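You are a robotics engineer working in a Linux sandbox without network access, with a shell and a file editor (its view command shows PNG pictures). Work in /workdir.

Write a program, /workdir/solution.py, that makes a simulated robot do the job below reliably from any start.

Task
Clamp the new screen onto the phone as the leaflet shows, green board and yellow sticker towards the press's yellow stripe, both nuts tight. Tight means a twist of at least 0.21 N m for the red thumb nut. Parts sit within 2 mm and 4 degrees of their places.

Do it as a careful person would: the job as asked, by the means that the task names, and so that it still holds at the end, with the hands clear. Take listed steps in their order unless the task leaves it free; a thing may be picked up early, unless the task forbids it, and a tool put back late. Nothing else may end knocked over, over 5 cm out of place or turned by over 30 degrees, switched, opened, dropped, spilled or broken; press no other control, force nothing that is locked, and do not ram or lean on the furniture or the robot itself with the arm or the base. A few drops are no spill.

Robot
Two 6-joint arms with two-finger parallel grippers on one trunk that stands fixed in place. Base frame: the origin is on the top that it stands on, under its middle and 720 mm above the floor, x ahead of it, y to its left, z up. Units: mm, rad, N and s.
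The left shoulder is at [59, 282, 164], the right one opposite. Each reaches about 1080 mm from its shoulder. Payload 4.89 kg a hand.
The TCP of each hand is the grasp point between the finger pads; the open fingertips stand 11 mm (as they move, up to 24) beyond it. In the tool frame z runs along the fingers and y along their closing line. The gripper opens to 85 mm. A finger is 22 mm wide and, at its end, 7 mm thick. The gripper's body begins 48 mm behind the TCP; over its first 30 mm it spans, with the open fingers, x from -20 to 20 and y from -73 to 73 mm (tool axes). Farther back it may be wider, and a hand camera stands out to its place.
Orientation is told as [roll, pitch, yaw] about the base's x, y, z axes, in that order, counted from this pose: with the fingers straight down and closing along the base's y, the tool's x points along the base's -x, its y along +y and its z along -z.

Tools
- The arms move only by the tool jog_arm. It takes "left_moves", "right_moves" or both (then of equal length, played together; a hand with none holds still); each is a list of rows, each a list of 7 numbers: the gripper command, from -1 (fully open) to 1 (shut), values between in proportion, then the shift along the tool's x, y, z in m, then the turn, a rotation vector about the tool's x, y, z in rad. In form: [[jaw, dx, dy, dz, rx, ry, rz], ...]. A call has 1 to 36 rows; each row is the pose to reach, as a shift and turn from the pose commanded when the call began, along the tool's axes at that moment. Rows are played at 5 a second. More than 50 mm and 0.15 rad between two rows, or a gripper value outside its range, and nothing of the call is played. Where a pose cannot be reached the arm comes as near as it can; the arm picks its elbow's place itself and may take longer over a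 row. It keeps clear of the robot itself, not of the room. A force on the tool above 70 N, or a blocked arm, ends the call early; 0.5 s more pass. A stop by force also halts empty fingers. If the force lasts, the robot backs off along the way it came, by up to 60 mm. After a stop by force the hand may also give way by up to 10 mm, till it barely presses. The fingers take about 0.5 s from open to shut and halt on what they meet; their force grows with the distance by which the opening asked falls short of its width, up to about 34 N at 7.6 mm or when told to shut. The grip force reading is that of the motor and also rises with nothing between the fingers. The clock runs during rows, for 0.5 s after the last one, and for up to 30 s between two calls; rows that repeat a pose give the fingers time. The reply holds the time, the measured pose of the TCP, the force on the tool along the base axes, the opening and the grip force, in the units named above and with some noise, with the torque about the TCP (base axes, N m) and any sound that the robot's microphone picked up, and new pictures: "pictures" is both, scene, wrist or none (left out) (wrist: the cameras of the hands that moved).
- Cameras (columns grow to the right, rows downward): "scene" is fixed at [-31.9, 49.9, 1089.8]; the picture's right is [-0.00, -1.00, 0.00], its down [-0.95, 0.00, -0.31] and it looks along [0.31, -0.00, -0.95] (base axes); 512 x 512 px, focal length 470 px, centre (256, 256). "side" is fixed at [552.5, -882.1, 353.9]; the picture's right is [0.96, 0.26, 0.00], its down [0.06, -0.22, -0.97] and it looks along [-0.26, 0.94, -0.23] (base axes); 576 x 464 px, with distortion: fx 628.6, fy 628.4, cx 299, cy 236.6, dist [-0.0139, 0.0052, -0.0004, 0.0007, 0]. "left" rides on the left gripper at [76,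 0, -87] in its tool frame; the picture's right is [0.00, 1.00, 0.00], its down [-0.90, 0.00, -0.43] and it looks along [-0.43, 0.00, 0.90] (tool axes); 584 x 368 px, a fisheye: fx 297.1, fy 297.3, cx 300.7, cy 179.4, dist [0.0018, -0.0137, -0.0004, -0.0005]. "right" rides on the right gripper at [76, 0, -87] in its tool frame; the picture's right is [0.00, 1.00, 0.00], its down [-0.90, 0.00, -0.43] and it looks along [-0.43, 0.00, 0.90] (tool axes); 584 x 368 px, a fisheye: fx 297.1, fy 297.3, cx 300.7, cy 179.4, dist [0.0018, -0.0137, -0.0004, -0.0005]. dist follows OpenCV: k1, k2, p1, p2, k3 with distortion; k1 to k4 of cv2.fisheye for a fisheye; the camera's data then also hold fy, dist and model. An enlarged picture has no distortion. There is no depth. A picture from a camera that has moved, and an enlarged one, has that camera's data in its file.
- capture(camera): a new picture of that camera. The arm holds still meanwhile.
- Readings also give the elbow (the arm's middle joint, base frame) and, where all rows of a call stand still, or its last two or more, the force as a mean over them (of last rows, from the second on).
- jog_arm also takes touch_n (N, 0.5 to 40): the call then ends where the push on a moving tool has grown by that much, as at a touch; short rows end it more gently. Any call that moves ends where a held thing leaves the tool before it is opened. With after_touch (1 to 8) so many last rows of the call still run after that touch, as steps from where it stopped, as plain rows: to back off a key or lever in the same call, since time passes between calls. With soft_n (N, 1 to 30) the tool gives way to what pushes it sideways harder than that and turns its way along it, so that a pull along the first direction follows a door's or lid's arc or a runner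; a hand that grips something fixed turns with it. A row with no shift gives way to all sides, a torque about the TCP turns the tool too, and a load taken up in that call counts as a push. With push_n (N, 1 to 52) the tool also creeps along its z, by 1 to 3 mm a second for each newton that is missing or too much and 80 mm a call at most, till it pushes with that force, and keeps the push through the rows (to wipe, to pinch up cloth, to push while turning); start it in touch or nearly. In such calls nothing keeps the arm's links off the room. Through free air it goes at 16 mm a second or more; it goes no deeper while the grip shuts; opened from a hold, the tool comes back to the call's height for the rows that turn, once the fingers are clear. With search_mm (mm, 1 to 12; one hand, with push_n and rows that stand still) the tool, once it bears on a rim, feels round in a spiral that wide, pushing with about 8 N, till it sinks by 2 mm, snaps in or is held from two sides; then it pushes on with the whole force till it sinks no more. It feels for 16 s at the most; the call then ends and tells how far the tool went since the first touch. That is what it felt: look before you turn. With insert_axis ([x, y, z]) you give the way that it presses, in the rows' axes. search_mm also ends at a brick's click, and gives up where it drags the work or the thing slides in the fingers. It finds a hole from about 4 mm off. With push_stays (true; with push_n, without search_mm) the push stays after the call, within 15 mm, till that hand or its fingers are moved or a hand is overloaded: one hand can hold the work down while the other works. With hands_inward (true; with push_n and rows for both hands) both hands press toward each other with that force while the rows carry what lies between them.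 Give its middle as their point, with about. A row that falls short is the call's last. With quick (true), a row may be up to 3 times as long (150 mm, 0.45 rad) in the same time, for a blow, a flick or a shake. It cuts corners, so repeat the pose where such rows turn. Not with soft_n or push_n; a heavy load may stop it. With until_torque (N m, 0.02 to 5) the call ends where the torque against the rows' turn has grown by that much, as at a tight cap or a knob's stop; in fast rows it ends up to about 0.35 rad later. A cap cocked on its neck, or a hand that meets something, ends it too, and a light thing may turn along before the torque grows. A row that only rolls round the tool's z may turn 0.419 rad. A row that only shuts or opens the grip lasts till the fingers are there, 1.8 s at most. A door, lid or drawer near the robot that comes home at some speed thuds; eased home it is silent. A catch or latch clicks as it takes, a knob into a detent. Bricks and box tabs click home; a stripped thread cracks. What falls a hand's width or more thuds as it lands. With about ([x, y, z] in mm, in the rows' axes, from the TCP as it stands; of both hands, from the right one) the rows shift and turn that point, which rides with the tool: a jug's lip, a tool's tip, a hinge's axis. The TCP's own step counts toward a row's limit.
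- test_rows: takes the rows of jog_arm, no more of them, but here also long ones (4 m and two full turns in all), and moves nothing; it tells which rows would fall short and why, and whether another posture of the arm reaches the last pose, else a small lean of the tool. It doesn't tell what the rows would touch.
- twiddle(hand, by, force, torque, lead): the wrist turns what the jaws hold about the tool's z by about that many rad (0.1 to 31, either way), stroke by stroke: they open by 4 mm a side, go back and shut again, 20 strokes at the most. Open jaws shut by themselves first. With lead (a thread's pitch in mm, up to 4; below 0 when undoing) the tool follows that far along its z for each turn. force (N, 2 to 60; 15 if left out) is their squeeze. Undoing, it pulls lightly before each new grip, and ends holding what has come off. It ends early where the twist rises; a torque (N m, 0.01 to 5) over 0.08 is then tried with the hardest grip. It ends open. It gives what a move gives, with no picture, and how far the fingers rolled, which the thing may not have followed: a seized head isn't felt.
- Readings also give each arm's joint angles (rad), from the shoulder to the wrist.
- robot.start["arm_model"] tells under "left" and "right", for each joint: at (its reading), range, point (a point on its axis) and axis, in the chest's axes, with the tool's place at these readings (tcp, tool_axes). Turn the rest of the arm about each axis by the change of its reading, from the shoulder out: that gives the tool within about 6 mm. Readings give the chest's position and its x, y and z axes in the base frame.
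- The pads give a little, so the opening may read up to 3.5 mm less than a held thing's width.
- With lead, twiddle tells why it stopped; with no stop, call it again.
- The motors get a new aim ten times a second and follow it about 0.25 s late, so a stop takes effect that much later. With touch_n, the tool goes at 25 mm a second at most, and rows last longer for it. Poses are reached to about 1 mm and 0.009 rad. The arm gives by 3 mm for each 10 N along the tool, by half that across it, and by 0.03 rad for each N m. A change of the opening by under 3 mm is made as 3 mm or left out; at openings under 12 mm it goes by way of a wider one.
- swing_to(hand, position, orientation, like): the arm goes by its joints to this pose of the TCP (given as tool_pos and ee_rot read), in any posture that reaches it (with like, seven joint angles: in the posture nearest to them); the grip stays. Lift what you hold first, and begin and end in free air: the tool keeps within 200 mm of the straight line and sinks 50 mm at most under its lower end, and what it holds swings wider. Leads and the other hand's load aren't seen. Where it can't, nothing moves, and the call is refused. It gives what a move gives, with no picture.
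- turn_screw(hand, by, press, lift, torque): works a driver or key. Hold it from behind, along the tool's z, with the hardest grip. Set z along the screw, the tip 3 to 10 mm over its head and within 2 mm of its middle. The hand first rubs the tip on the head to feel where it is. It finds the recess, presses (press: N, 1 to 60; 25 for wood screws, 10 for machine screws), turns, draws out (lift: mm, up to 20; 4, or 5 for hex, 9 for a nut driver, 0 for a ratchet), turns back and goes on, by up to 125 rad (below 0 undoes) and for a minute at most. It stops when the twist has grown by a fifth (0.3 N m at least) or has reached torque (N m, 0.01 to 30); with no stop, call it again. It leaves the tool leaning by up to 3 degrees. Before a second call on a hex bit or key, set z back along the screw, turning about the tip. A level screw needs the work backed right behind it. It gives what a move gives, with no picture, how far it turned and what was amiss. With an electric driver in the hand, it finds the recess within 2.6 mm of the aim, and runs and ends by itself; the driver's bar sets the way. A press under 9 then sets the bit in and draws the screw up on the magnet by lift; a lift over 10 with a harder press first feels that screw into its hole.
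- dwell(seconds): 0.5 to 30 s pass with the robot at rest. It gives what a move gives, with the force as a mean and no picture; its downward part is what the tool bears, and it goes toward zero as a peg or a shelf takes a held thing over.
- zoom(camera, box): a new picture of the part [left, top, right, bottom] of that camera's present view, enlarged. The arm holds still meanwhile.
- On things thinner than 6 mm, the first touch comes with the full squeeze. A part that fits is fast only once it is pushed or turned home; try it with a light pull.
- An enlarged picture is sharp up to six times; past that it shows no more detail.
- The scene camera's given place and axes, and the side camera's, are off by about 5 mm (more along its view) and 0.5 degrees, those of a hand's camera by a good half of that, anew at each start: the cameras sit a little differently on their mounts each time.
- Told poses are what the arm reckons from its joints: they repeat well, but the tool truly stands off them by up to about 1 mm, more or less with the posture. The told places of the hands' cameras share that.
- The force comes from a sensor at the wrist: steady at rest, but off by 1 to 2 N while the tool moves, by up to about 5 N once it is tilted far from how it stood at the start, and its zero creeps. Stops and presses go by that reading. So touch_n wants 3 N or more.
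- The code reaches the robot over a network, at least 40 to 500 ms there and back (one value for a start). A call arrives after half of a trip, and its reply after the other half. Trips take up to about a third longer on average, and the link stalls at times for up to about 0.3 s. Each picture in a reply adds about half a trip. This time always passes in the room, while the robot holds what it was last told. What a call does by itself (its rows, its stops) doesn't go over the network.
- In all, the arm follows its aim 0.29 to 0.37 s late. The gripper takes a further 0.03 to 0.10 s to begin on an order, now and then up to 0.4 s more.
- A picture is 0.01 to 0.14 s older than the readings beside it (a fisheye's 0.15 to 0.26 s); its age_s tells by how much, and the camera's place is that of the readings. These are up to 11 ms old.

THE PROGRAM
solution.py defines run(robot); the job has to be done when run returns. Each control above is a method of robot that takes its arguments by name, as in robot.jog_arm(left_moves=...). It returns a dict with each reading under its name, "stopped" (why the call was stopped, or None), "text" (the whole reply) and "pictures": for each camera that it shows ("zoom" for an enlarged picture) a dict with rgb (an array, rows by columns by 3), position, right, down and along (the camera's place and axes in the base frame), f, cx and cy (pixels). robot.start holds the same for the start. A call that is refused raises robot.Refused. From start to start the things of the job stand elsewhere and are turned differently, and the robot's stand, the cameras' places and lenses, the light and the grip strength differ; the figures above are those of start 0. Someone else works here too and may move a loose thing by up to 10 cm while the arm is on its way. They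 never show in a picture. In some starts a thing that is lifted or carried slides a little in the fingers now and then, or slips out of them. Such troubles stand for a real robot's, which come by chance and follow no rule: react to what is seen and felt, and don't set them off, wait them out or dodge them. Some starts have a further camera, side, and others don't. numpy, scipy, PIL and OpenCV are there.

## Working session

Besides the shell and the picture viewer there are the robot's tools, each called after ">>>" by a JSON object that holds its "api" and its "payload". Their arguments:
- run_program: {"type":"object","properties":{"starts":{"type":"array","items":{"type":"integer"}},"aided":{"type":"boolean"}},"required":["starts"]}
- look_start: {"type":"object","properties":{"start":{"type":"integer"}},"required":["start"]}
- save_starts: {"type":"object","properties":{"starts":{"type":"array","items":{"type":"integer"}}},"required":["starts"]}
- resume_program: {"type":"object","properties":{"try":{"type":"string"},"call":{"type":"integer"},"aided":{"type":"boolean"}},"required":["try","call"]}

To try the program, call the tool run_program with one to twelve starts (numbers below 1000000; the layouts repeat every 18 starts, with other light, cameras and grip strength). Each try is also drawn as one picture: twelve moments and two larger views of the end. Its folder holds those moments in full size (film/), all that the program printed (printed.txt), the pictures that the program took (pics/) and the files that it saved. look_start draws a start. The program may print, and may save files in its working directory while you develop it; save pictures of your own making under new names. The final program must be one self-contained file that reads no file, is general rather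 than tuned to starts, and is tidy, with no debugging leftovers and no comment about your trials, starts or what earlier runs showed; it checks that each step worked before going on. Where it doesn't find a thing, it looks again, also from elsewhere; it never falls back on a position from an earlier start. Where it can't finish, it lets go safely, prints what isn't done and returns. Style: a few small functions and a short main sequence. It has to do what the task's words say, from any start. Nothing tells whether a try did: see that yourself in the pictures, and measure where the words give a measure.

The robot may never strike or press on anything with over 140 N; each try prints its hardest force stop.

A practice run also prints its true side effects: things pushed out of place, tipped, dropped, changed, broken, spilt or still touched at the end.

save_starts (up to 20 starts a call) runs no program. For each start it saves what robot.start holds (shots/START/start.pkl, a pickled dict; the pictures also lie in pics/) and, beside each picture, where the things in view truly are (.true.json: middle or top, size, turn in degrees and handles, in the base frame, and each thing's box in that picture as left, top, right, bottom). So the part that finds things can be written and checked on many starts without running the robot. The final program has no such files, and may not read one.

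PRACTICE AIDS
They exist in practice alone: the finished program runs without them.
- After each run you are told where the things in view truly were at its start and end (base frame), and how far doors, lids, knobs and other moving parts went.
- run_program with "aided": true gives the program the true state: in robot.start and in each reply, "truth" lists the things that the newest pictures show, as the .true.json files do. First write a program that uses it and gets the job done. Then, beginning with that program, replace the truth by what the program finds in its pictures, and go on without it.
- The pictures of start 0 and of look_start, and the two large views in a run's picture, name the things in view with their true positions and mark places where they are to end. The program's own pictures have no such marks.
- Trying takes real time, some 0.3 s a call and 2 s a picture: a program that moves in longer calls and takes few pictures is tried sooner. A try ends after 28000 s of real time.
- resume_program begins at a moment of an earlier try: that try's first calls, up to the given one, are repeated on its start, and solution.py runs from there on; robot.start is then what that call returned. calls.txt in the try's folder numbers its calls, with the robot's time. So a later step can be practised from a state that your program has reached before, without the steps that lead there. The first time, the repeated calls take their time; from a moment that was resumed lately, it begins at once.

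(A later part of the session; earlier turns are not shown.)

```bash
cd /workdir && ls && wc -l src/*.py && cat build.sh ex.sh && cat src/a_models.py
```

```text
build.sh
col.py
ex.sh
exp
geo.py
lib0.py
lib1.py
m1.pkl
m1.py
m2.py
mont.py
pics
rs.py
runs
sh2.py
sh3.py
sh4.py
sh5.py
sh6.py
sh7.py
sh8.py
shape.py
shots
solution.py
src
src_old13
src_old22
src_old30
start0
t_col.py
t_cost.py
t_ph.py
t_rng.py
t_spot.py
tab.py
v
  107 src/a_models.py
  189 src/b_vision.py
  137 src/c_arm.py
  610 src/d_job.py
 1043 total
cd /workdir; cat src/a_models.py src/b_vision.py src/c_arm.py src/d_job.py > solution.py; python3 -c "import solution"
cd /workdir; cat src/a_models.py src/b_vision.py src/c_arm.py src/d_job.py exp/h.py $(for e in "$@"; do echo exp/$e.py; done) > solution.py; python3 -c "import solution"
"""Clamp a new screen onto a phone in the screen press, in the leaflet's order.

Poses are 4x4 matrices in mm. A hand's frame sits at its TCP, with z up, y along the
closing line and x pointing away from its camera. A thing's frame sits in the middle of
its underside, with x toward the end that belongs at the press's yellow stripe.
"""
from collections import namedtuple
from contextlib import suppress
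from copy import copy

import cv2
import numpy as np
from numpy.linalg import inv, norm
from scipy.ndimage import gaussian_filter, map_coordinates
from scipy.optimize import least_squares
from scipy.spatial.transform import Rotation


class Trouble(Exception):
    """A step cannot be finished."""


# ---------------------------------------------------------------- poses

def pose(x=0.0, y=0.0, z=0.0, roll=0.0, pitch=0.0, yaw=0.0):
    matrix = np.eye(4)
    matrix[:3, :3] = Rotation.from_euler("xyz", [roll, pitch, yaw]).as_matrix()
    matrix[:3, 3] = x, y, z
    return matrix


def numbers(matrix):
    """The arguments of pose() that give this matrix."""
    return np.r_[matrix[:3, 3], Rotation.from_matrix(matrix[:3, :3]).as_euler("xyz")]


def moved(matrix, points):
    return points @ matrix[:3, :3].T + matrix[:3, 3]


def raised(matrix, by):
    return pose(z=by) @ matrix


def tilt(matrix):
    return np.arccos(min(matrix[2, 2], 1.0))


def wrap(angle):
    return (angle + np.pi) % (2 * np.pi) - np.pi


# ---------------------------------------------------------------- the things of the job

Face = namedtuple("Face", "points colour sign", defaults=[1])  # convex; sign -1 is a hole
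Thing = namedtuple("Thing", "name length width height ways faces")  # ways 0 is round


def slab(length, width, radius, levels, x=0.0, y=0.0):
    """Corner points of a rounded rectangle, or a disc, at each of the given heights."""
    angles = (np.arange(32) + 0.5) * np.pi / 16
    rim = np.c_[np.cos(angles), np.sin(angles)]
    rim = np.unique(radius * rim + np.sign(rim) * (np.array([length, width]) / 2 - radius), axis=0)
    return np.array([[x + u, y + v, z] for z in levels for u, v in rim])


def disc(diameter, levels, x=0.0):
    return slab(diameter, diameter, diameter / 2, levels, x)


def brackets():
    """The eight chamfered walls that hold the stack at its corners."""
    end = np.r_[slab(4, 21, 0, [16, 34.4], 66.6, 23.1), slab(2.4, 21, 0, [36], 67.4, 23.1)]
    side = np.r_[slab(21, 4, 0, [16, 34.4], 58.1, 31.6), slab(21, 2.4, 0, [36], 58.1, 32.4)]
    return [Face(wall * [u, v, 1], "dark") for wall in (end, side) for u in (1, -1) for v in (1, -1)]


STUDS = (86.0, -86.0)
STUD_TOP = 75.0
THREAD = 7.5  # how far above its seat a nut meets the thread
PITCH = 1.25
BRACKET_TOP = 36.0
PLATE = Thing("press", 214, 92, 16, 1, [
    Face(slab(213.2, 91.2, 5, [15.7]), "pale"),
    Face(slab(11.8, 79.8, 0, [16], 99.1), "yellow")])
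EMPTY_PRESS = PLATE._replace(faces=PLATE.faces + brackets())
RED_PAD = Thing("red pad", 128, 58, 6, 2, [Face(slab(128, 58, 6, [0.5, 5.7]), "red")])
BLUE_PAD = Thing("blue pad", 128, 58, 6, 2, [Face(slab(128, 58, 6, [0.5, 5.7]), "blue")])
PHONE = Thing("phone body", 128, 58, 8, 1, [
    Face(slab(128, 58, 6, [7.9]), "pale"),
    Face(slab(66, 46, 2, [6.1], -8), "dark"),
    Face(slab(30, 50, 2, [6.1], 45), "green"),
    Face(slab(12, 8, 0, [6.1], -51), "orange")])
SCREEN = Thing("screen", 128, 58, 4, 1, [
    Face(slab(127.9, 57.9, 6, [3.8]), "dark"),
    Face(slab(14.2, 30.2, 2, [4], 54.1), "yellow")])
BAR = Thing("pressure bar", 202, 50, 10, 2, [Face(slab(202, 50, 0, [9.8]), "yellow")] + [
    Face(disc(9.6, [9.8], x), "yellow", -1) for x in STUDS])
COLLAR = Thing("collar", 22, 22, 9, 0, [
    Face(disc(22.1, [0.5, 8.5]), "white"), Face(disc(9, [8.5]), "white", -1)])
NUT = Thing("thumb nut", 30, 30, 15, 0, [
    Face(disc(30.2, [5.6, 14.5]), "red"), Face(disc(8.7, [14.6]), "red", -1)])

# The leaflet's steps: each part, and its seat along the press and above the bench.
STEPS = [(RED_PAD, 0, 16), (PHONE, 0, 22), (SCREEN, 0, 28), (BLUE_PAD, 0, 32), (BAR, 0, 38),
         *[(COLLAR, x, 48) for x in STUDS], *[(NUT, x, 57) for x in STUDS]]
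```

```bash
cd /workdir && cat src/b_vision.py
```

```text
# ---------------------------------------------------------------- seeing

CELL = 2.0
BENCH = np.stack(np.meshgrid(np.arange(-140, 700, CELL), np.arange(-480, 560, CELL), indexing="ij"), -1)
CONTRAST = {"red": (1, -1, 0), "blue": (-1, 0, 1), "green": (-1, 1, 0), "yellow": (1, 0, -1), "orange": (1, 0, -1),
            "dark": (-0.33, -0.33, -0.33), "pale": (0.4, 0, 0.6)}


def camera_pose(picture):
    axes = np.array([picture["right"], picture["down"], picture["along"]]).T
    matrix = pose(*picture["position"])
    matrix[:3, :3] = Rotation.from_matrix(axes).as_matrix()
    return matrix


class View:
    """A picture and the pose of its camera."""

    def __init__(self, picture, camera=None):
        self.data = picture
        self.camera = camera_pose(picture) if camera is None else camera
        self.rgb = gaussian_filter(picture["rgb"].astype(np.float32), (0.8, 0.8, 0))
        self.hidden = np.zeros(self.rgb.shape[:2], np.uint8)

    def behind(self, solids):
        """The same view, with whatever lies behind these convex solids left out."""
        view = copy(self)
        view.hidden = self.hidden.copy()
        for points in solids:
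            hull = cv2.convexHull(self.project(points).clip(-9999, 9999).astype(np.int32))
            cv2.fillConvexPoly(view.hidden, hull, 1)
            cv2.polylines(view.hidden, [hull], True, 1, int(self.data["f"] / 100) + 2)
        return view

    def project(self, points, change=np.eye(4)):
        """Pixels of points in the base frame."""
        local = moved(inv(self.camera @ change), points)
        across, depth = norm(local[..., :2], axis=-1) + 1e-9, local[..., 2]
        if self.data.get("model") == "fisheye":
            angle = np.arctan2(across, depth)
            radius = angle * np.polyval([*self.data["dist"][::-1], 1], angle ** 2)
        else:
            radius = across / np.maximum(depth, 1e-3)
        centre = [self.data["cx"] - 0.5, self.data["cy"] - 0.5]
        return local[..., :2] * (self.data["f"] * radius / across)[..., None] + centre

    def colours(self, z):
        """Masks over BENCH of the colours seen on the level z, judged against the mat's."""
        pixels = self.project(np.dstack([BENCH, np.full(BENCH.shape[:2], z)])).astype(np.float32)
        rgb = cv2.remap(self.rgb, pixels, None, cv2.INTER_LINEAR) + 4
        seen = rgb.max(2) > 5
        logs = np.log(rgb / mat_colour(rgb[seen]))
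        red, blue, light = logs[..., 0] - logs[..., 1], logs[..., 2] - logs[..., 1], logs.mean(2)
        mat = (abs(red) < 0.085) & (abs(blue) < 0.13) & (light > -1.3)
        grey = ~mat & (red > -0.05) & (red < 0.5) & (blue > -0.2)
        masks = {"mat": mat, "red": (red > 0.6) & (blue > -0.45), "blue": (red < -0.2) & (blue > 0.3),
                 "green": (red < -0.11) & (blue < 0), "yellow": (red > 0.15) & (blue < -0.4),
                 "dark": grey & (light < -0.4), "pale": grey & (light > -0.5), "white": grey & (light > 0.1)}
        return {name: (mask & seen).astype(np.float32) for name, mask in masks.items()}


def mat_colour(samples):
    """The commonest greenish colour among the samples."""
    hues = np.log(samples[:, [0, 2]] / samples[:, [1]])
    counts, reds, blues = np.histogram2d(*hues.T, bins=(35, 50), range=((-0.8, -0.1), (-0.6, 0.4)))
    red, blue = np.unravel_index(gaussian_filter(counts, 1).argmax(), counts.shape)
    distance = norm(hues - [reds[red] + 0.01, blues[blue] + 0.01], axis=1)
    return np.median(samples[distance < distance.min() + 0.08], 0)


def at(field, points):
    """Values of a field over BENCH at these points."""
    cells = (np.atleast_2d(points)[:, :2] - BENCH[0, 0]) / CELL
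    return map_coordinates(field, cells.T, order=1, mode="nearest")


def paint(image, points, value, origin=BENCH[0, 0]):
    """Fill the outline of points, as seen from above."""
    cells = np.round((points[:, :2] - origin) / CELL * 16).astype(np.int32)
    cv2.fillConvexPoly(image, cv2.convexHull(cells[:, ::-1].copy()), value, shift=4)


def distance_to(mask):
    return CELL * cv2.distanceTransform((mask == 0).astype(np.uint8), cv2.DIST_L2, 5)


def spot(view, thing, z=0.0):
    """Where the thing's pattern of colours shows, lying at height z: (score, pose), best first."""
    masks = view.colours(z + thing.height)
    plain = len({face.colour for face in thing.faces}) == 1  # then it must stand out from its ground
    fields = [0.5 + 0.5 * masks["mat"] - plain * masks[thing.faces[0].colour]]
    fields += [masks.get(face.colour) if face.sign > 0 else None for face in thing.faces]
    half = int((np.hypot(thing.length, thing.width) / 2 + 12) / CELL)
    origin = np.full(2, -half * CELL)
    best, best_yaw = np.zeros((2, *BENCH.shape[:2]))
    for yaw in np.arange(0, 2 * np.pi / thing.ways, np.pi / 36) if thing.ways else [0]:
        labels = np.full((2 * half + 1,) * 2, -1, np.int32)
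        for margin, label in ((18, 0), (6, -1)):
            ring = slab(thing.length + margin, thing.width + margin, 14, [0])
            paint(labels, moved(pose(yaw=yaw), ring), label, origin)
        for label, face in enumerate(thing.faces, 1):
            paint(labels, moved(pose(yaw=yaw), face.points), label, origin)
        score = np.ones(BENCH.shape[:2])
        for label, field in enumerate(fields):
            if field is not None:
                region = (labels == label).astype(np.float32)
                score *= cv2.filter2D(field, -1, region / region.sum()).clip(0)
        best_yaw[score > best] = yaw
        best = np.maximum(best, score)
    found = []
    while best.max() > 0.2 and len(found) < 4:
        cell = np.unravel_index(best.argmax(), best.shape)
        found.append((best[cell], pose(*BENCH[cell], z, yaw=best_yaw[cell])))
        best[norm(BENCH - BENCH[cell], axis=2) < 0.7 * thing.length] = 0
    return found


def edges(view, face, place, reach, change):
    """Find a face's outline within reach (mm) of where it should show.

    Returns, for each point of the outline that lies in the picture: the point on the thing,
    the pixel found, the outline's normal in mm per pixel, and whether the edge is clear.
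    """
    corners = view.project(moved(place, face.points), change).astype(np.float32)
    hull = cv2.convexHull(corners, returnPoints=False)[:, 0]
    points, normals = [], []
    for i, j in zip(hull, np.roll(hull, -1)):
        count = int(norm(face.points[j] - face.points[i]) / 1.5) + 1
        points += list(np.linspace(face.points[i], face.points[j], 2 * count + 1)[1::2])
        normals += [(corners[j] - corners[i])[::-1] * [1, -1]] * count
    points, normals = np.array(points), np.array(normals) / (norm(normals, axis=1)[:, None] + 1e-9)
    pixels = view.project(moved(place, points), change)
    scale = view.data["f"] / norm(moved(place, points.mean(0)) - view.camera[:3, 3])
    steps = np.arange(-int(reach * scale) - 3, int(reach * scale) + 4)
    rays = pixels[:, None] + normals[:, None] * steps[:, None]
    profile = cv2.remap(view.rgb, rays.astype(np.float32), None, cv2.INTER_LINEAR, borderMode=cv2.BORDER_REPLICATE)
    if face.colour in CONTRAST:
        slope = (profile[:, :-2] - profile[:, 2:]) @ CONTRAST[face.colour] * face.sign
    else:  # white may show lighter or darker than its ground
        ratio = np.log((profile[:, :-2] + 20) / (profile[:, 2:] + 20))
        slope = 250 * norm(ratio - 0.6 * ratio.mean(2, keepdims=True), axis=2)
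    peak = (slope * (1 - 0.5 * (steps[1:-1] / steps[-1]) ** 2))[:, 1:-1].argmax(1) + 1
    before, top, after = (slope[np.arange(len(peak)), peak + k] for k in (-1, 0, 1))
    offset = steps[1:-1][peak] + (0.5 * (before - after) / np.minimum(before - 2 * top + after, -1e-3)).clip(-1, 1)
    clear = (top > max(5, 0.25 * np.percentile(top, 80))) & (peak > 1) & (peak < slope.shape[1] - 2)
    inside = ((pixels > 2) & (pixels < np.array(view.hidden.shape[::-1]) - 3)).all(1)
    inside &= map_coordinates(view.hidden, pixels.T[::-1], order=0) == 0
    return [a[inside] for a in (points, pixels + normals * offset[:, None], normals / scale, clear)]


def fit(views, thing, guess, spread, reach, squeeze=1e-6, camera_spread=()):
    """Fit the thing's outlines to the pictures, from a guess that is good to about spread.

    Returns its pose, the share of its outlines that the pictures bear out, and the change of
    the camera's mount, which is fitted too if camera_spread is given.
    """
    spread = np.r_[spread, squeeze, camera_spread]
    state = np.zeros(len(spread))

    def unpack(values):
        return guess @ pose(*values[:6]) @ np.diag([1, 1 + values[6], 1, 1]), pose(*values[7:])

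    def misses(values):
        place, change = unpack(values)
        return np.concatenate([((view.project(moved(place, points), change) - pixels) * normals).sum(1)
                               for view, (points, pixels, normals, _) in zip(views, found)])

    for span in np.geomspace(reach, 0.8, 5):
        place, change = unpack(state)
        found = [[np.concatenate(column) for column in
                  zip(*[edges(view, face, place, span, change) for face in thing.faces])] for view in views]
        clear = np.concatenate([columns[3] for columns in found])
        if clear.sum() < 12:
            return guess, 0.0, np.eye(4)
        weight = np.sqrt(clear.sum() / len(views) / 8) * 0.15

        def residuals(values):
            return np.r_[soften(misses(values)[clear], span / 4), weight * soften(values / spread, 2.0)]

        state = least_squares(residuals, state, x_scale=spread, max_nfev=12).x
    support = np.mean(clear & (abs(misses(state)) < 0.5))
    return guess @ pose(*state[:6]), support, pose(*state[7:])


def soften(errors, scale):
    """Errors as least squares should see them, so that those far beyond scale count little."""
    return np.sign(errors) * scale * np.sqrt(np.log1p((errors / scale) ** 2))
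```

```bash
cd /workdir && cat src/c_arm.py && cat exp/h.py && cat rs.py
```

```text
# ---------------------------------------------------------------- moving

TOOL_AXES = np.array([-1.0, 1.0, -1.0])  # the tool's axes, as signs of the hand frame's
WRIST_OFFSET = 138.0  # how far the TCP lies beside the plane that an arm swings in
JOINT_STEPS = np.array([0.5, 0.5, 0.5, 0.002, 0.002, 0.005])  # the miss that the motors' steps explain
OPEN = 85.0


def fingertips(opening):
    """How far the fingertips stand beyond the TCP."""
    return np.interp(opening, [22, 30, 44, 58, 72, 85], [24.5, 24.1, 22.2, 19.8, 16.0, 11.2])


def line(start, goal, step=40.0):
    """Poses along a straight line, one for each row."""
    shift = goal[:3, 3] - start[:3, 3]
    turn = Rotation.from_matrix(start[:3, :3].T @ goal[:3, :3]).as_rotvec()
    poses = []
    for part in np.linspace(0, 1, int(max(norm(shift) / step, norm(turn) / 0.12)) + 2)[1:]:
        poses.append(pose(*start[:3, 3] + part * shift))
        poses[-1][:3, :3] = start[:3, :3] @ Rotation.from_rotvec(part * turn).as_matrix()
    return poses


class Arm:
    """One arm, with its gripper and hand camera."""

    def __init__(self, robot, side):
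        self.robot, self.side, self.reply = robot, side, robot.start
        self.outward = 1 if side == "left" else -1
        self.base = np.array(robot.start["arm_model"][side]["point"][0][:2])
        self.lens = robot.start["pictures"][side]
        self.mount = inv(self.pose) @ camera_pose(self.lens)
        self.aim, self.opening = self.pose, OPEN

    def read(self, name):
        return np.array(self.reply[f"{self.side}_{name}"])

    @property
    def pose(self):
        return pose(*self.read("tool_pos"), *self.read("ee_rot"))

    @property
    def twist(self):
        return self.polar(self.aim)[5]

    def rows(self, poses):
        rows, last = [], np.zeros(3)
        for target in poses:
            step = inv(self.aim) @ target
            turn = Rotation.from_matrix(step[:3, :3]).as_rotvec()
            last = min(turn, turn * (1 - 2 * np.pi / (norm(turn) + 1e-9)), key=lambda t: norm(t - last))
            rows.append(np.r_[1 - 2 * self.opening / OPEN, step[:3, 3] * TOOL_AXES / 1000, last * TOOL_AXES].tolist())
        return {f"{self.side}_moves": rows}

    def reaches(self, poses):
        some = poses[::-(len(poses) // 30 + 1)][::-1]
        return "every row is in reach" in self.robot.test_rows(**self.rows(some))["text"]

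    def play(self, poses, **options):
        """Run through the poses. False if the arm was stopped or fell short."""
        for first in range(0, len(poses), 24):
            chunk = poses[first:first + 24]
            self.reply = self.robot.jog_arm(**self.rows(chunk), **options)
            miss = numbers(inv(chunk[-1]) @ self.pose)
            if self.reply["stopped"] or norm(miss[:3]) > 4 or norm(miss[3:]) > 0.04:
                self.aim = self.pose
                return False
            # Rows count from the commanded pose, which is not told: it is reckoned from the misses.
            self.aim = chunk[-1] @ pose(*miss - 0.75 * miss.clip(-JOINT_STEPS, JOINT_STEPS))
        return True

    def move(self, goal, step=40.0, **options):
        return self.play(line(self.aim, goal, step) + [goal], **options)

    def roll(self, twist, lead=0.0, **options):
        """Roll the hand about its own axis to this twist, following a thread of that lead."""
        by = twist - self.twist
        turns = [*np.linspace(0, by, int(abs(by) / 0.4) + 2)[1:], by]
        return self.play([self.aim @ pose(z=lead * turn / (2 * np.pi), yaw=turn) for turn in turns], **options)

    def jaws(self, opening):
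        self.opening = min(opening, OPEN)
        self.play([self.aim] * 3)

    def holds(self, width):
        return -5 < self.read("gripper_width") - width < 3

    def polar(self, place):
        """Distance and bearing from the arm's base, height, tilt, and the last joint's twist."""
        x, y, z, roll, pitch, yaw = numbers(place) - [*self.base, 0, 0, 0, 0]
        distance, bearing = np.hypot(x, y), np.arctan2(y, x)
        return np.array([distance, bearing, z, roll, pitch, wrap(yaw - self.heading(distance, bearing))])

    def heading(self, distance, bearing):
        return bearing + self.outward * np.arcsin(min(WRIST_OFFSET / distance, 1))

    def from_polar(self, distance, bearing, z, roll=0.0, pitch=0.0, twist=0.0):
        x, y = self.base + distance * np.array([np.cos(bearing), np.sin(bearing)])
        return pose(x, y, z, roll, pitch, twist + self.heading(distance, bearing))

    def route(self, goal, hub):
        """Poses that lead up, round the arm's base and down. Wide turns are made over the hub."""
        start, end, middle = self.polar(self.aim), self.polar(goal), self.polar(hub)
        twist = start[5].clip(-2.75, 2.75)
        stops = [start, np.r_[start[:5], twist], end.copy(), end]
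        if abs(end[5] - twist) > 0.6:
            stops[2:2] = [np.r_[middle[:5], twist], np.r_[middle[:5], end[5]]]
        for stop in stops[1:-1]:
            stop[2] = max(start[2], end[2])
        poses = []
        for a, b in zip(stops, stops[1:]):
            span = abs(b - a)
            length = norm([span[0], span[1] * max(a[0], b[0]), span[2]])
            count = int(max(length / 32, (span[3:].sum() + 1.5 * span[1] + span[0] / 400) / 0.13) + 0.98)
            poses += [self.from_polar(*a + (b - a) * k / count) for k in range(1, count + 1)]
            poses += poses[-1:] * (count > 0)
        return poses + [goal]

    def look(self, points=None):
        """A picture from the hand camera, enlarged on these points if any are given."""
        camera = self.pose @ self.mount
        if points is None:
            return View(self.robot.capture(camera=self.side)["pictures"][self.side], camera)
        pixels = View(self.lens, camera).project(points)
        size = np.array(self.lens["rgb"].shape[1::-1])
        low, high = (pixels.min(0) - 18).clip(0, size - 60), (pixels.max(0) + 18).clip(60, size)
        box = [int(edge) for edge in (*low, *high)]
        return View(self.robot.zoom(camera=self.side, box=box)["pictures"]["zoom"], camera)

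    def fingers(self):
        """The two fingers as convex solids in the base frame."""
        gap = self.read("gripper_width") / 2
        return [moved(self.pose, np.r_[slab(22, 7, 0, [2 - fingertips(2 * gap)], 0, side * (gap + 3.5)),
                                       slab(26, 14, 0, [-4], 0, side * (gap + 7)),
                                       slab(36, 50, 0, [25, 45], 0, side * (gap + 20))]) for side in (1, -1)]


# ---- practice harness
import pickle, os, builtins


def print(*a, **k):
    with open("log.txt", "a") as f:
        builtins.print(*a, file=f)
    if str(a[0]).startswith(("Done", "Stopped", "Mishap", "!")):
        builtins.print(*a)


KNOWN = {"hardest press of base, trunk or arm so far", "stops so far", "stopped", "text", "time", "pictures", "truth", "fingers rolled", "strokes", "zoom", "capture", "taken", "enlarged"}


class Counting:
    def __init__(self, robot, count=0):
        self._robot, self.count = robot, count
        self.start, self.Refused = robot.start, robot.Refused

    def __getattr__(self, name):
        def call(**kw):
            self.count += 1
            reply = getattr(self._robot, name)(**kw)
            if reply.get("stopped") and "asked" not in reply["stopped"]:
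                print("  STOP", self.count, name, reply["stopped"])
            for key in reply:
                if name not in ("zoom", "capture", "test_rows") and key not in KNOWN and not key.startswith(("left_", "right_", "chest", "left joints", "right joints")):
                    print("  KEY", self.count, name, key, str(reply[key])[:200])
            return reply
        return call


def save(job, name):
    robot = job.robot
    job.robot = job.arms[0].robot = job.arms[1].robot = None
    views = job.overviews
    job.overviews = [(v.data, v.camera) for v in views]
    state = dict(job.__dict__); state["arms"] = [a.__dict__ for a in job.arms]; state["arm"] = job.arms.index(job.arm)
    state["placed"] = [(t.name, s) for t, s in job.placed]; state["thing"] = job.thing and job.thing.name
    pickle.dump((robot.count, state), open(f"state_{name}.pkl", "wb"))
    job.overviews = views
    job.robot = job.arms[0].robot = job.arms[1].robot = robot
    print("saved", name, "at call", robot.count)


def load(robot, path):
    count, state = pickle.load(open(path, "rb"))
    robot = Counting(robot, count)
    job = Job.__new__(Job); job.mishaps = 0; job.__dict__.update(state); job.robot = robot
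    things = {t.name: t for t, _, _ in STEPS}
    job.arms = []
    for d in state["arms"]:
        a = Arm.__new__(Arm); a.__dict__.update(d); a.robot = robot; job.arms.append(a)
    job.arm = job.arms[state["arm"]]
    job.overviews = [View(*v) for v in state["overviews"]]
    job.placed = [(things[n], s) for n, s in state["placed"]]; job.thing = things.get(state["thing"])
    return job


_install, _tighten, _run = Job.install, Job.tighten, run


def install(self, *a, **k):
    save(self, len(self.placed))
    return _install(self, *a, **k)


def tighten(self, *a, **k):
    save(self, len(self.placed))
    return _tighten(self, *a, **k)


Job.install, Job.tighten = install, tighten


def find_state(robot):
    import glob
    for f in sorted(glob.glob("/workdir/runs/*/state_*.pkl"), reverse=True):
        c, st = pickle.load(open(f, "rb"))
        r = st["arms"][st["arm"]]["reply"]
        if abs(r["time"] - robot.start["time"]) < 6 and all(norm(np.subtract(r[k + "_tool_pos"], robot.start[k + "_tool_pos"])) < 3 for k in ("left", "right")):
            print("state", f, c); return f


def carry_on(job, upto=10):
    try:
        for thing, x, z in STEPS[len(job.placed):upto]:
            print("=====", thing.name, job.arm.reply["time"])
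            job.install(thing, x, z)
        if upto > 9:
            job.tighten()
        print("Done")
    except Trouble as t:
        print("Stopped", t)


def run(robot):
    if robot.start["time"] > 1:
        job = load(robot, find_state(robot))
        carry_on(job, globals().get("UPTO", 10))
        job.let_go(); job.park(job.arm)
    else:
        _run(Counting(robot))


def load_at(robot, path, side):
    job = load(robot, path)
    for a in job.arms:
        a.reply = robot.start; a.aim = a.pose; a.opening = float(a.read("gripper_width"))
    job.arm = job.arms[side == "right"]
    return job
import sys,glob,re
for d in sorted(glob.glob(f'/workdir/runs/{sys.argv[1]}*')):
    t=open(d+'/log.txt').read().split('\n')
    print('##',d.split('/')[-1])
    step=''; n=0; turns=[]
    for l in t:
        if l.startswith('====='): step=l[6:]; n=0
        if l.startswith('  down'):
            n+=1
            if n>1: print('  [%s] again'%step,l[:70])
        if l.startswith('  turn'):
            w=l.split(); steps=[x for x in w if '/' in x]
            turns.append(f"{'+' if w[1][0]!='-' else '-'}{w[3]}:{'|'.join(x.split('/')[0] for x in steps[-2:])}"+('~%d'%sum('~' in x for x in steps) if sum('~' in x for x in steps)>2 else '')); last=w[2]+' gap '+w[4]
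        elif re.match(r'  (TROUBLE|STOP|laid|hook|pulled)|Stopped|Done|Traceback|\w*Error|RAMP|->',l) or ('  KEY' in l and 'as was asked' not in l and 'dwell' not in l and 'left the tool' not in l) or '  stroke False' in l or (l.startswith('  plan') and int(l.split()[2])>=30): print(('[%s]'%step if l.startswith('  ') else '')+l[:260 if l.startswith('RAMP') else 130])
    if turns: print('  turns',' '.join(turns),'target',last)
```

```bash
cd /workdir && sed -n 1,420p src/d_job.py
```

```text
# ---------------------------------------------------------------- the job

TRIES = 8  # how often a step is tried
HOVER = 135.0  # TCP height from which things are looked at; what is held then clears the studs
HIGH = 370.0  # TCP height that clears the leaflets
LYING = (8, 8, 1, 0.02, 0.02, 0.15)  # how well a spotted thing's pose is known
HELD = (3, 1, 2, 0.01, 0.08, 0.02)  # how a thing may shift in the fingers
SEATED = (1, 1, 3, 0.03, 0.03, 0.03)  # how a thing may lie off its seat
THREADED = (1, 1, 1, 0.003, 0.003, 0.01)  # how a nut may stand on its stud
SUPPORT = 0.45  # the share of a thing's outlines that a picture must bear out
OFF_CENTRE = 33.0  # the fingers pass between the brackets if they grip within this of the middle
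BESIDE = pose(0, -95, HOVER)  # where, in the press's frame, a carried thing is turned and waits
STEEP = 0.36  # a thing that leans sideways by more leaves no room for a finger at its foot
SHOVE = 130.0  # far enough to push a thing past the brackets and a stud
FLAT = np.pi / 4  # the angle from one flat of a nut to the next
STROKE = 3.5 * FLAT  # the wrist turns a nut from this twist to its opposite
SNUG = 0.3  # how far above its seat a nut is left until both are on
TIGHT = (0.29, 0.35)  # N m that a nut is tightened to, with a weak grip and with a strong one

# How a thing may lie that has fallen onto or against another: height, roll and pitch.
STACKED = [(0, 0, 0), (14, 0, 0), (34, 0, 0), (48, 0, 0)]
LEANING = [(z, way * roll, way * pitch) for way in (1, -1) for z, roll, pitch in (
    (8, 0.28, 0), (20, 0.75, 0), (38, 0.3, 0), (8, 0, 0.13), (25, 0, 0.4), (52, 0, 0.4))]


def outline(thing, place, margin=0.0):
    length, width = thing.length + 2 * margin, thing.width + 2 * margin
    return moved(place, slab(length, width, 6 if thing.ways else width / 2, [0, thing.height]))


def alike(thing, seen, other):
    """Of the poses in which a symmetrical thing looks as seen, the one nearest to other."""
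    turn = numbers(inv(seen) @ other)[5]
    if thing.ways:
        turn = round(turn * thing.ways / (2 * np.pi)) * 2 * np.pi / thing.ways
    return seen @ pose(yaw=turn)


def flat(place):
    x, y, _, _, _, yaw = numbers(place)
    return pose(x, y, yaw=yaw)


def apart(one, other):
    return norm(one[:2, 3] - other[:2, 3])


def could_lie(thing, place):
    return -5 < outline(thing, place)[:, 2].min() < 52 and tilt(place) < (1.1 if thing.ways else 0.2)


def grip_height(thing, roll=0.0):
    """The TCP's height above a thing's underside: the fingers cover 5 mm of its side, if the mat lets them."""
    return fingertips(thing.width) + max(min(0.2 * thing.height, thing.height - 5), 10 * abs(roll) - 1)


def standing_proud(thing, off):
    """How much higher than it should a thing stands that lies so far off its seat."""
    return outline(thing, off)[:, 2].max() - thing.height if thing.ways else off[2, 3] - THREAD * (thing is NUT)


def rim_above(z):
    """How far the brackets or studs that take a part stand above its seat at this height."""
    return (BRACKET_TOP if z < BRACKET_TOP else STUD_TOP) - z


def fmt(m):  # DBG
    n = numbers(m)  # DBG
    return f"[{n[0]:.2f} {n[1]:.2f} {n[2]:.2f} | {np.degrees(n[3]):.2f} {np.degrees(n[4]):.2f} {np.degrees(n[5]):.2f}]"  # DBG


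def TRUTH(reply):  # DBG
    t = reply.get("truth") or []  # DBG
    TRUTH.p = ([e["yaw"] for e in t if e["name"] == "screen press"] or [getattr(TRUTH, "p", 0)])[0]  # DBG
    return [int((e["yaw"] - TRUTH.p) % 360) for e in sorted(t, key=lambda e: e["centre"][1]) if "red thumb" in e["name"] and e["centre"][2] > 50]  # DBG


class Job:
    def __init__(self, robot):
        self.robot = robot
        self.arms = [Arm(robot, side) for side in ("left", "right")]
        self.arm = self.arms[1]
        self.press = pose(260, 0, 0)
        self.placed = []  # (thing, its seat in the press's frame)
        self.thing = self.held = None  # what the working hand holds, and its pose in that hand
        self.overviews = []
        self.emptied = []  # places that things have left since the overviews were taken
        self.to_tall = None
        self.mishaps = 0  # how often the present step has gone wrong

    # ---- getting about

    def go(self, goal, arm=None):
        """Travel to a pose; where the arm falls short on the way, it goes round by the press."""
        arm, hub = arm or self.arm, self.press @ BESIDE
        for stops in ([goal], [arm.from_polar(*arm.polar(hub)[:3]), goal]):
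            if all(arm.play(arm.route(stop, hub)) for stop in stops):
                return
            if arm.reply["stopped"]:
                break
        raise Trouble(f"the {arm.side} arm could not get through")

    def rise(self):
        """Lift the hand straight up to the height that it travels at."""
        arm = self.arm
        arm.move(raised(arm.aim, max(HOVER - arm.aim[2, 3], 0)), 25)

    def park(self, arm):
        """Fold an arm back behind its shoulder, where the other arm can reach past it."""
        self.go(arm.from_polar(330, arm.outward * 2.2, HIGH), arm)

    def use(self, arm):
        """Bring this arm out over the middle of the bench, and the other one away."""
        if arm is not self.arm:
            self.park(self.arm)
            self.arm = arm
            self.go(arm.from_polar(*arm.polar(self.press)[:2], HIGH))

    def survey(self):
        """Two wide pictures of the bench from the working arm, looking out and looking back."""
        arm, views = self.arm, []
        for x, yaw in ((350, 0), (250, -arm.outward * 0.9 * np.pi)):
            self.go(pose(x, arm.outward * 120, HIGH, yaw=yaw))
            views.append(arm.look())
        return views

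    def scene(self):
        return View(self.robot.capture(camera="scene")["pictures"]["scene"])

    # ---- the press

    def start(self):
        """Survey the bench, and measure the press and each hand camera's mount."""
        for arm in self.arms:
            self.use(arm)
            for _ in range(3):
                views = self.survey()
                self.spot_press(views)
                if self.calibrate(views):
                    break
            else:
                raise Trouble("the press could not be measured")
            self.overviews += views
        taken = self.taken_up()
        paint(taken, moved(self.press, slab(PLATE.length + 30, PLATE.width + 30, 0, [0])), 0)
        tall = cv2.morphologyEx(taken, cv2.MORPH_OPEN, np.ones((37, 37)))
        self.to_tall = distance_to(cv2.dilate(tall, np.ones((15, 15))) & taken)

    def taken_up(self):
        """A mask of the bench where no overview shows bare mat."""
        return (sum(view.colours(0)["mat"] for view in self.overviews) == 0).astype(np.uint8)

    def spot_press(self, views):
        """Place the press roughly, by its plate or else by the top of the stack on it."""
        thing, seat = ([(PLATE, np.eye(4))] + [entry for entry in self.placed if entry[0].ways])[-1]
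        found = [hit for view in views for hit in spot(view, thing, seat[2, 3])]
        found = found or spot(self.scene(), thing, seat[2, 3])
        if not found:
            raise Trouble("the press is nowhere to be seen")
        self.press = alike(thing, max(found, key=lambda hit: hit[0])[1], self.press @ seat) @ inv(seat)

    def calibrate(self, earlier):
        """Fit the press and the camera's mount together, to views from four sides."""
        arm, press, views = self.arm, self.press, []
        stands = [press @ pose(x, 0, HOVER, yaw=yaw)
                  for x, yaw in ((-15, 0), (15, np.pi), (50, np.pi / 2), (-50, -np.pi / 2))]
        for stand in sorted(stands, key=lambda place: arm.polar(place)[5]):
            if abs(arm.polar(stand)[5]) < 2.95:
                self.go(stand)
                views.append(arm.look(outline(PLATE, press)))
                press, support, change = fit(views, EMPTY_PRESS, press, (8, 8, 0.01, 0.004, 0.004, 0.1), 12,
                                             camera_spread=(3, 3, 6, 0.006, 0.006, 0.006))
                print("cal", arm.side, fmt(press), round(support, 2), fmt(arm.mount @ change))  # DBG
                if support < 0.6:
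                    return False
                press[2, 3], arm.mount = 0, arm.mount @ change
                for view in views + earlier:
                    view.camera = view.camera @ change
        self.press = flat(press)
        return True

    def covers(self):
        """The solids that may hide the press from the hand camera."""
        things = [(thing, self.press @ seat) for thing, seat in self.placed]
        if self.thing:
            things.append((self.thing, self.arm.pose @ self.held))
        return self.arm.fingers() + [outline(*entry) for entry in things]

    def fit_press(self, view, shift):
        """The press's pose in a picture, if it lies within shift (mm) of where it was."""
        press, support, _ = fit([view.behind(self.covers())], EMPTY_PRESS, self.press,
                                (shift / 2, shift / 2, 0.4, 0.002, 0.002, shift / 200), shift + 1)
        print("  press", fmt(inv(self.press) @ press), round(support, 2))  # DBG
        return press if support > 0.6 else None

    def measure_press(self, stand):
        """Measure the press from this hand pose in its own frame, following it if it has moved."""
        for attempt in range(4):
            self.go(self.press @ stand)
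            view = self.arm.look(outline(PLATE, self.press))
            press = self.fit_press(view, 10 if attempt else 5)
            if press is not None:
                shift, self.press = apart(press, self.press), flat(press)
                if shift < 3:
                    return view
            elif attempt:
                self.spot_press(self.survey())
        raise Trouble("the press could not be measured")

    # ---- picking a part up

    def sightings(self, thing):
        """Places where the thing may lie, each with its picture; then new pictures are taken."""
        yield from self.spotted(thing, self.overviews)
        self.overviews, self.emptied = [], []
        for arm in sorted(self.arms, key=lambda arm: arm is not self.arm):
            self.use(arm)
            views = self.survey()
            self.overviews += views
            yield from self.spotted(thing, views)
        yield from self.spotted(thing, [self.scene()])

    def spotted(self, thing, views):
        found = [(score, place, view) for view in views for score, place in spot(view, thing)]
        tried, least = list(self.emptied), 0.25 if thing.ways else 0.4
        for score, place, view in sorted(found, key=lambda hit: -hit[0]):
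            if score > least and self.loose(thing, place) and all(apart(place, other) > 25 for other in tried):
                tried.append(place)
                least = max(least, 0.6 * score)
                print("  sighting", fmt(place), round(score, 2))  # DBG
                yield place, view

    def loose(self, thing, place):
        """Whether a sighting can be of a loose part, not of a fitted one or of something big."""
        on_press = (abs(moved(inv(self.press), place[:3, 3])[:2]) < [PLATE.length / 2, PLATE.width / 2]).all()
        fitted = any(other is thing and apart(place, self.press @ seat) < 24 for other, seat in self.placed)
        return at(self.to_tall, place[:3, 3])[0] > 8 and not fitted and (self.mishaps or not on_press)

    def locate(self, view, thing, near):
        """The thing's pose in a picture, about there, or None. After a mishap it need not lie flat."""
        guesses = [near] if near[2, 3] > 3 else []
        for z, roll, pitch in (STACKED + LEANING * (thing.ways > 0)) if self.mishaps else [(near[2, 3], 0, 0)]:
            guesses += [guess @ pose(roll=roll, pitch=pitch) for _, guess in spot(view, thing, z)
                        if apart(guess, near) < 160 and self.loose(thing, guess)]
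        fits = [fit([view], thing, guess, LYING, reach)[:2] for guess in guesses for reach in (3, 8)]
        fits = [(support - tilt(seen) / 5 - abs(seen[2, 3]) / 300 - apart(seen, near) / 500, seen, support) for seen, support in fits
                if support > SUPPORT + tilt(seen) / 8 and self.loose(thing, seen) and could_lie(thing, seen)]
        print("  hover", self.arm.side, [(fmt(p), float(round(s, 2))) for _, p, s in sorted(fits, key=lambda hit: -hit[0])[:3]])  # DBG
        return alike(thing, max(fits, key=lambda hit: hit[0])[1], near) if fits else None

    def grips(self, arm, thing, place, view):
        """(cost, hand pose) of each way to grip the thing, those with most room about them first."""
        others = cv2.morphologyEx(1 - view.colours(0)["mat"], cv2.MORPH_OPEN, np.ones((2, 2)))
        eye, own = view.camera[:3, 3], outline(thing, place, margin=3)
        paint(others, eye + (own - eye) * eye[2] / (eye[2] - own[:, 2:]), 0)
        to_any = distance_to(others)
        studs = moved(self.press, np.array([[x, 0, 0] for x in STUDS]))[:, :2]
        ranked = []
        for shift in (0, 15, -15, 30, -30, 48, -48) if thing.ways else (0,):
            for yaw in np.arange(0, 2 * np.pi, np.pi if thing.ways else np.pi / 12):
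                grip = place @ pose(shift, 0, grip_height(thing, numbers(place)[3]), yaw=yaw)
                fingers = moved(grip, slab(22, thing.width + 28, 0, [0]))
                body = moved(grip, np.array([[0, 66, 0], [0, -66, 0], [-85, 0, 0]]))
                twist = arm.polar(grip)[5]
                cost = (abs(shift) / 3 + 20 * (abs(shift) > OFF_CENTRE) + abs(twist) + 2 * abs(twist - arm.twist)
                        + 3 * (5 - at(to_any, fingers)).clip(0).sum()
                        + 0.5 * (35 - at(self.to_tall, body)).clip(0).sum()
                        + 2 * (28 - norm(body[:2, None, :2] - studs, axis=2)).clip(0).sum())
                if abs(twist) < 2.9:  # chance varies the choice when a step keeps going wrong
                    ranked.append((cost + np.random.uniform(0, 15 * max(self.mishaps - 1, 0)), grip))
        return sorted(ranked, key=lambda pair: pair[0])

    def can_reach(self, goal):
        above = raised(goal, HOVER - goal[2, 3])
        return self.arm.reaches(self.arm.route(above, self.press @ BESIDE) + line(above, goal))

    def plan_grip(self, thing, place, view):
        """Choose the arm and a grip that it can reach; awkward grips come last."""
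        def effort(arm):
            distance = arm.polar(place)[0]
            return distance - 150 * (arm is self.arm) + 1000 * (distance < 290)

        for low, high in ((0, 30), (30, np.inf)):
            for arm in sorted(self.arms, key=effort):
                for cost, grip in self.grips(arm, thing, place, view)[:16]:
                    if low <= cost < high:
                        self.use(arm)
                        if self.can_reach(grip):
                            print("  plan", arm.side, round(cost), round((inv(place) @ grip)[0, 3]))  # DBG
                            return grip
        return None

    def approach(self, thing, place, view):
        """Close in on a sighting, looking again on the way. Returns the thing's pose and the grip."""
        for _ in range(6):
            if abs(numbers(place)[3]) > STEEP or tilt(place) > 0.6:
                place = self.shove(thing, place)
            grip = self.plan_grip(thing, place, view)
            if grip is None:
                return None
            arm = self.arm
            arm.opening = thing.width + 14
            self.go(raised(grip, HOVER - grip[2, 3]))
            view = arm.look()
            seen = self.locate(view, thing, place)
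            if seen is None:
                return None
            change, hold, place = numbers(inv(place) @ seen), inv(place) @ grip, seen
            if norm(change[:3]) > 14 or norm(change[3:]) > 0.15:
                continue
            arm.move(place @ hold @ pose(z=35))
            seen, support, _ = fit([arm.look(outline(thing, place))], thing, place, LYING, 3)
            print("  low", fmt(seen), round(support, 2))  # DBG
            if support > SUPPORT + 0.1:
                seen = alike(thing, seen, place)
                return seen, seen @ hold
            self.rise()
        return None

    def shove(self, thing, place):
        """Push a thing by its end, away from the press, to give the fingers room. Returns its new place."""
        arm = self.arm
        way = flat(place) @ pose(yaw=np.pi * (place[:2, 0] @ (place - self.press)[:2, 3] < 0))
        start = way @ pose(-thing.length / 2 - 18, 0, max(place[2, 3] - 2, 1.5) + fingertips(0))
        start = pose(*thing.height * place[:2, 2]) @ start @ pose(yaw=np.pi / 2)
        start = min(start, start @ pose(yaw=np.pi), key=lambda hand: abs(arm.polar(hand)[5]))
        arm.opening = 0
        self.go(raised(start, HOVER - start[2, 3]))
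        if not arm.move(start, 5, touch_n=4):
            arm.move(raised(arm.aim, 2))
        print("  hook", fmt(inv(start) @ arm.pose), arm.read("contact_force"))  # DBG
        arm.move(pose(*SHOVE * way[:2, 0]) @ arm.aim, 6, touch_n=11)
        print("  pulled", fmt(inv(start) @ arm.pose), arm.read("contact_force"))  # DBG
        shift = (arm.aim - start)[:2, 3]
        self.rise()
        return pose(*0.9 * shift) @ flat(place)

    def pick(self, thing):
        """Find the thing, grip it and lift it."""
        for sighting, view in self.sightings(thing):
            found = self.approach(thing, sighting, view)
            if found:
                break
        else:
            raise Trouble(f"the {thing.name} was not found")
        arm, (place, grip) = self.arm, found
        self.emptied += [sighting, place]
        if arm.move(grip @ pose(z=20)):
            arm.move(grip, 4, touch_n=6)
        if arm.aim[2, 3] > grip[2, 3] + 1.5:
            if self.mishaps and thing.ways:
                self.rise()
                self.shove(thing, place)
            raise Trouble(f"the fingers met something beside the {thing.name}")
        arm.jaws(0)
        print("  grip", fmt(inv(arm.pose) @ place), arm.read("gripper_width"), arm.read("grip_force"), arm.read("contact_force"))  # DBG
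        if not arm.holds(thing.width):
            arm.jaws(thing.width + 14)
            raise Trouble(f"the fingers missed the {thing.name}")
        self.thing, self.held = thing, inv(arm.pose) @ place
        if not thing.ways:
            self.held = alike(thing, self.held, np.eye(4))
        self.in_hand()
        away = 25 * grip[:2, 3] / norm(grip[:2, 3]) * (norm(grip[:2, 3]) < 150)  # from the camera's post
        low = raised(arm.aim, 22)
        arm.play(line(arm.aim, low, 12) + line(low, pose(*away) @ low))
        self.rise()

    # ---- carrying a part and putting it in

    def in_hand(self):
        """Measure the held thing's pose in the hand anew. Returns the picture."""
        arm, thing = self.arm, self.thing
        if not arm.holds(thing.width):
            raise Trouble(f"the {thing.name} is not in the fingers")
        view = arm.look(outline(thing, arm.pose @ self.held))
        pivot = pose(z=-fingertips(thing.width) + 2)
        slides = [pivot @ pose(x, 0, z, 0, pitch) @ inv(pivot)
                  for pitch in (0, 0.15, -0.15, 0.35, -0.35) for x, z in ((0, 0), (4, 0), (-4, 0), (0, -3))]
        best, most = None, 0.0
        for slide in slides:
            seen, support, _ = fit([view], thing, arm.pose @ slide @ self.held, HELD, 2 + thing.length / 50,
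                                   squeeze=0.05 if "pad" in thing.name else 1e-6)
            if support > most + 0.03:
                best, most = seen, support
            if most > 0.7:
                break
        if most < SUPPORT:
            raise Trouble(f"the {thing.name} does not show in the fingers as it should")
        self.held = alike(thing, inv(arm.pose) @ best, self.held)
        print("  in hand", fmt(self.held), round(most, 2), arm.read("gripper_width"), "" if slide is slides[0] else "multi")  # DBG
        return view

    def easier_way(self, seat):
        """The held thing's seat, turned the way that suits the wrist if it fits both ways round."""
        def effort(way):
            twist = self.arm.polar(self.press @ way @ inv(self.held))[5]
            return abs(twist - self.arm.twist) + 10 * (abs(twist) > 2.6)

        return min(seat, seat @ pose(yaw=np.pi), key=effort) if self.thing.ways == 2 else seat

    def put(self, seat):
        """Lower the held thing onto its seat; it stays in the fingers."""
        arm, thing = self.arm, self.thing
        seat, z = self.easier_way(seat), seat[2, 3]
        rim, depth = rim_above(z), THREAD * (thing is NUT)
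        self.measure_press(BESIDE @ flat(seat @ inv(self.held)))
        self.check_hold()
        arm.move(self.press @ seat @ pose(z=HOVER - z + self.held[2, 3]) @ inv(self.held))
        for nudge in ((0, 0), (0, 0), (1, 0), (-1, 0), (0, 1), (0, -1)):
            arm.move(self.press @ seat @ pose(z=rim + 6) @ inv(self.held), 15)
            view = self.check_hold()
            press = self.fit_press(view, 1) if z < BRACKET_TOP else None
            place = (self.press if press is None else press) @ seat
            arm.move(place @ pose(*nudge, rim + 2) @ inv(self.held))
            free = arm.move(place @ pose(*nudge, depth - 1) @ inv(self.held), 1.5, touch_n=8 if thing.ways else 4)
            self.in_hand()
            off = inv(place) @ arm.pose @ self.held
```

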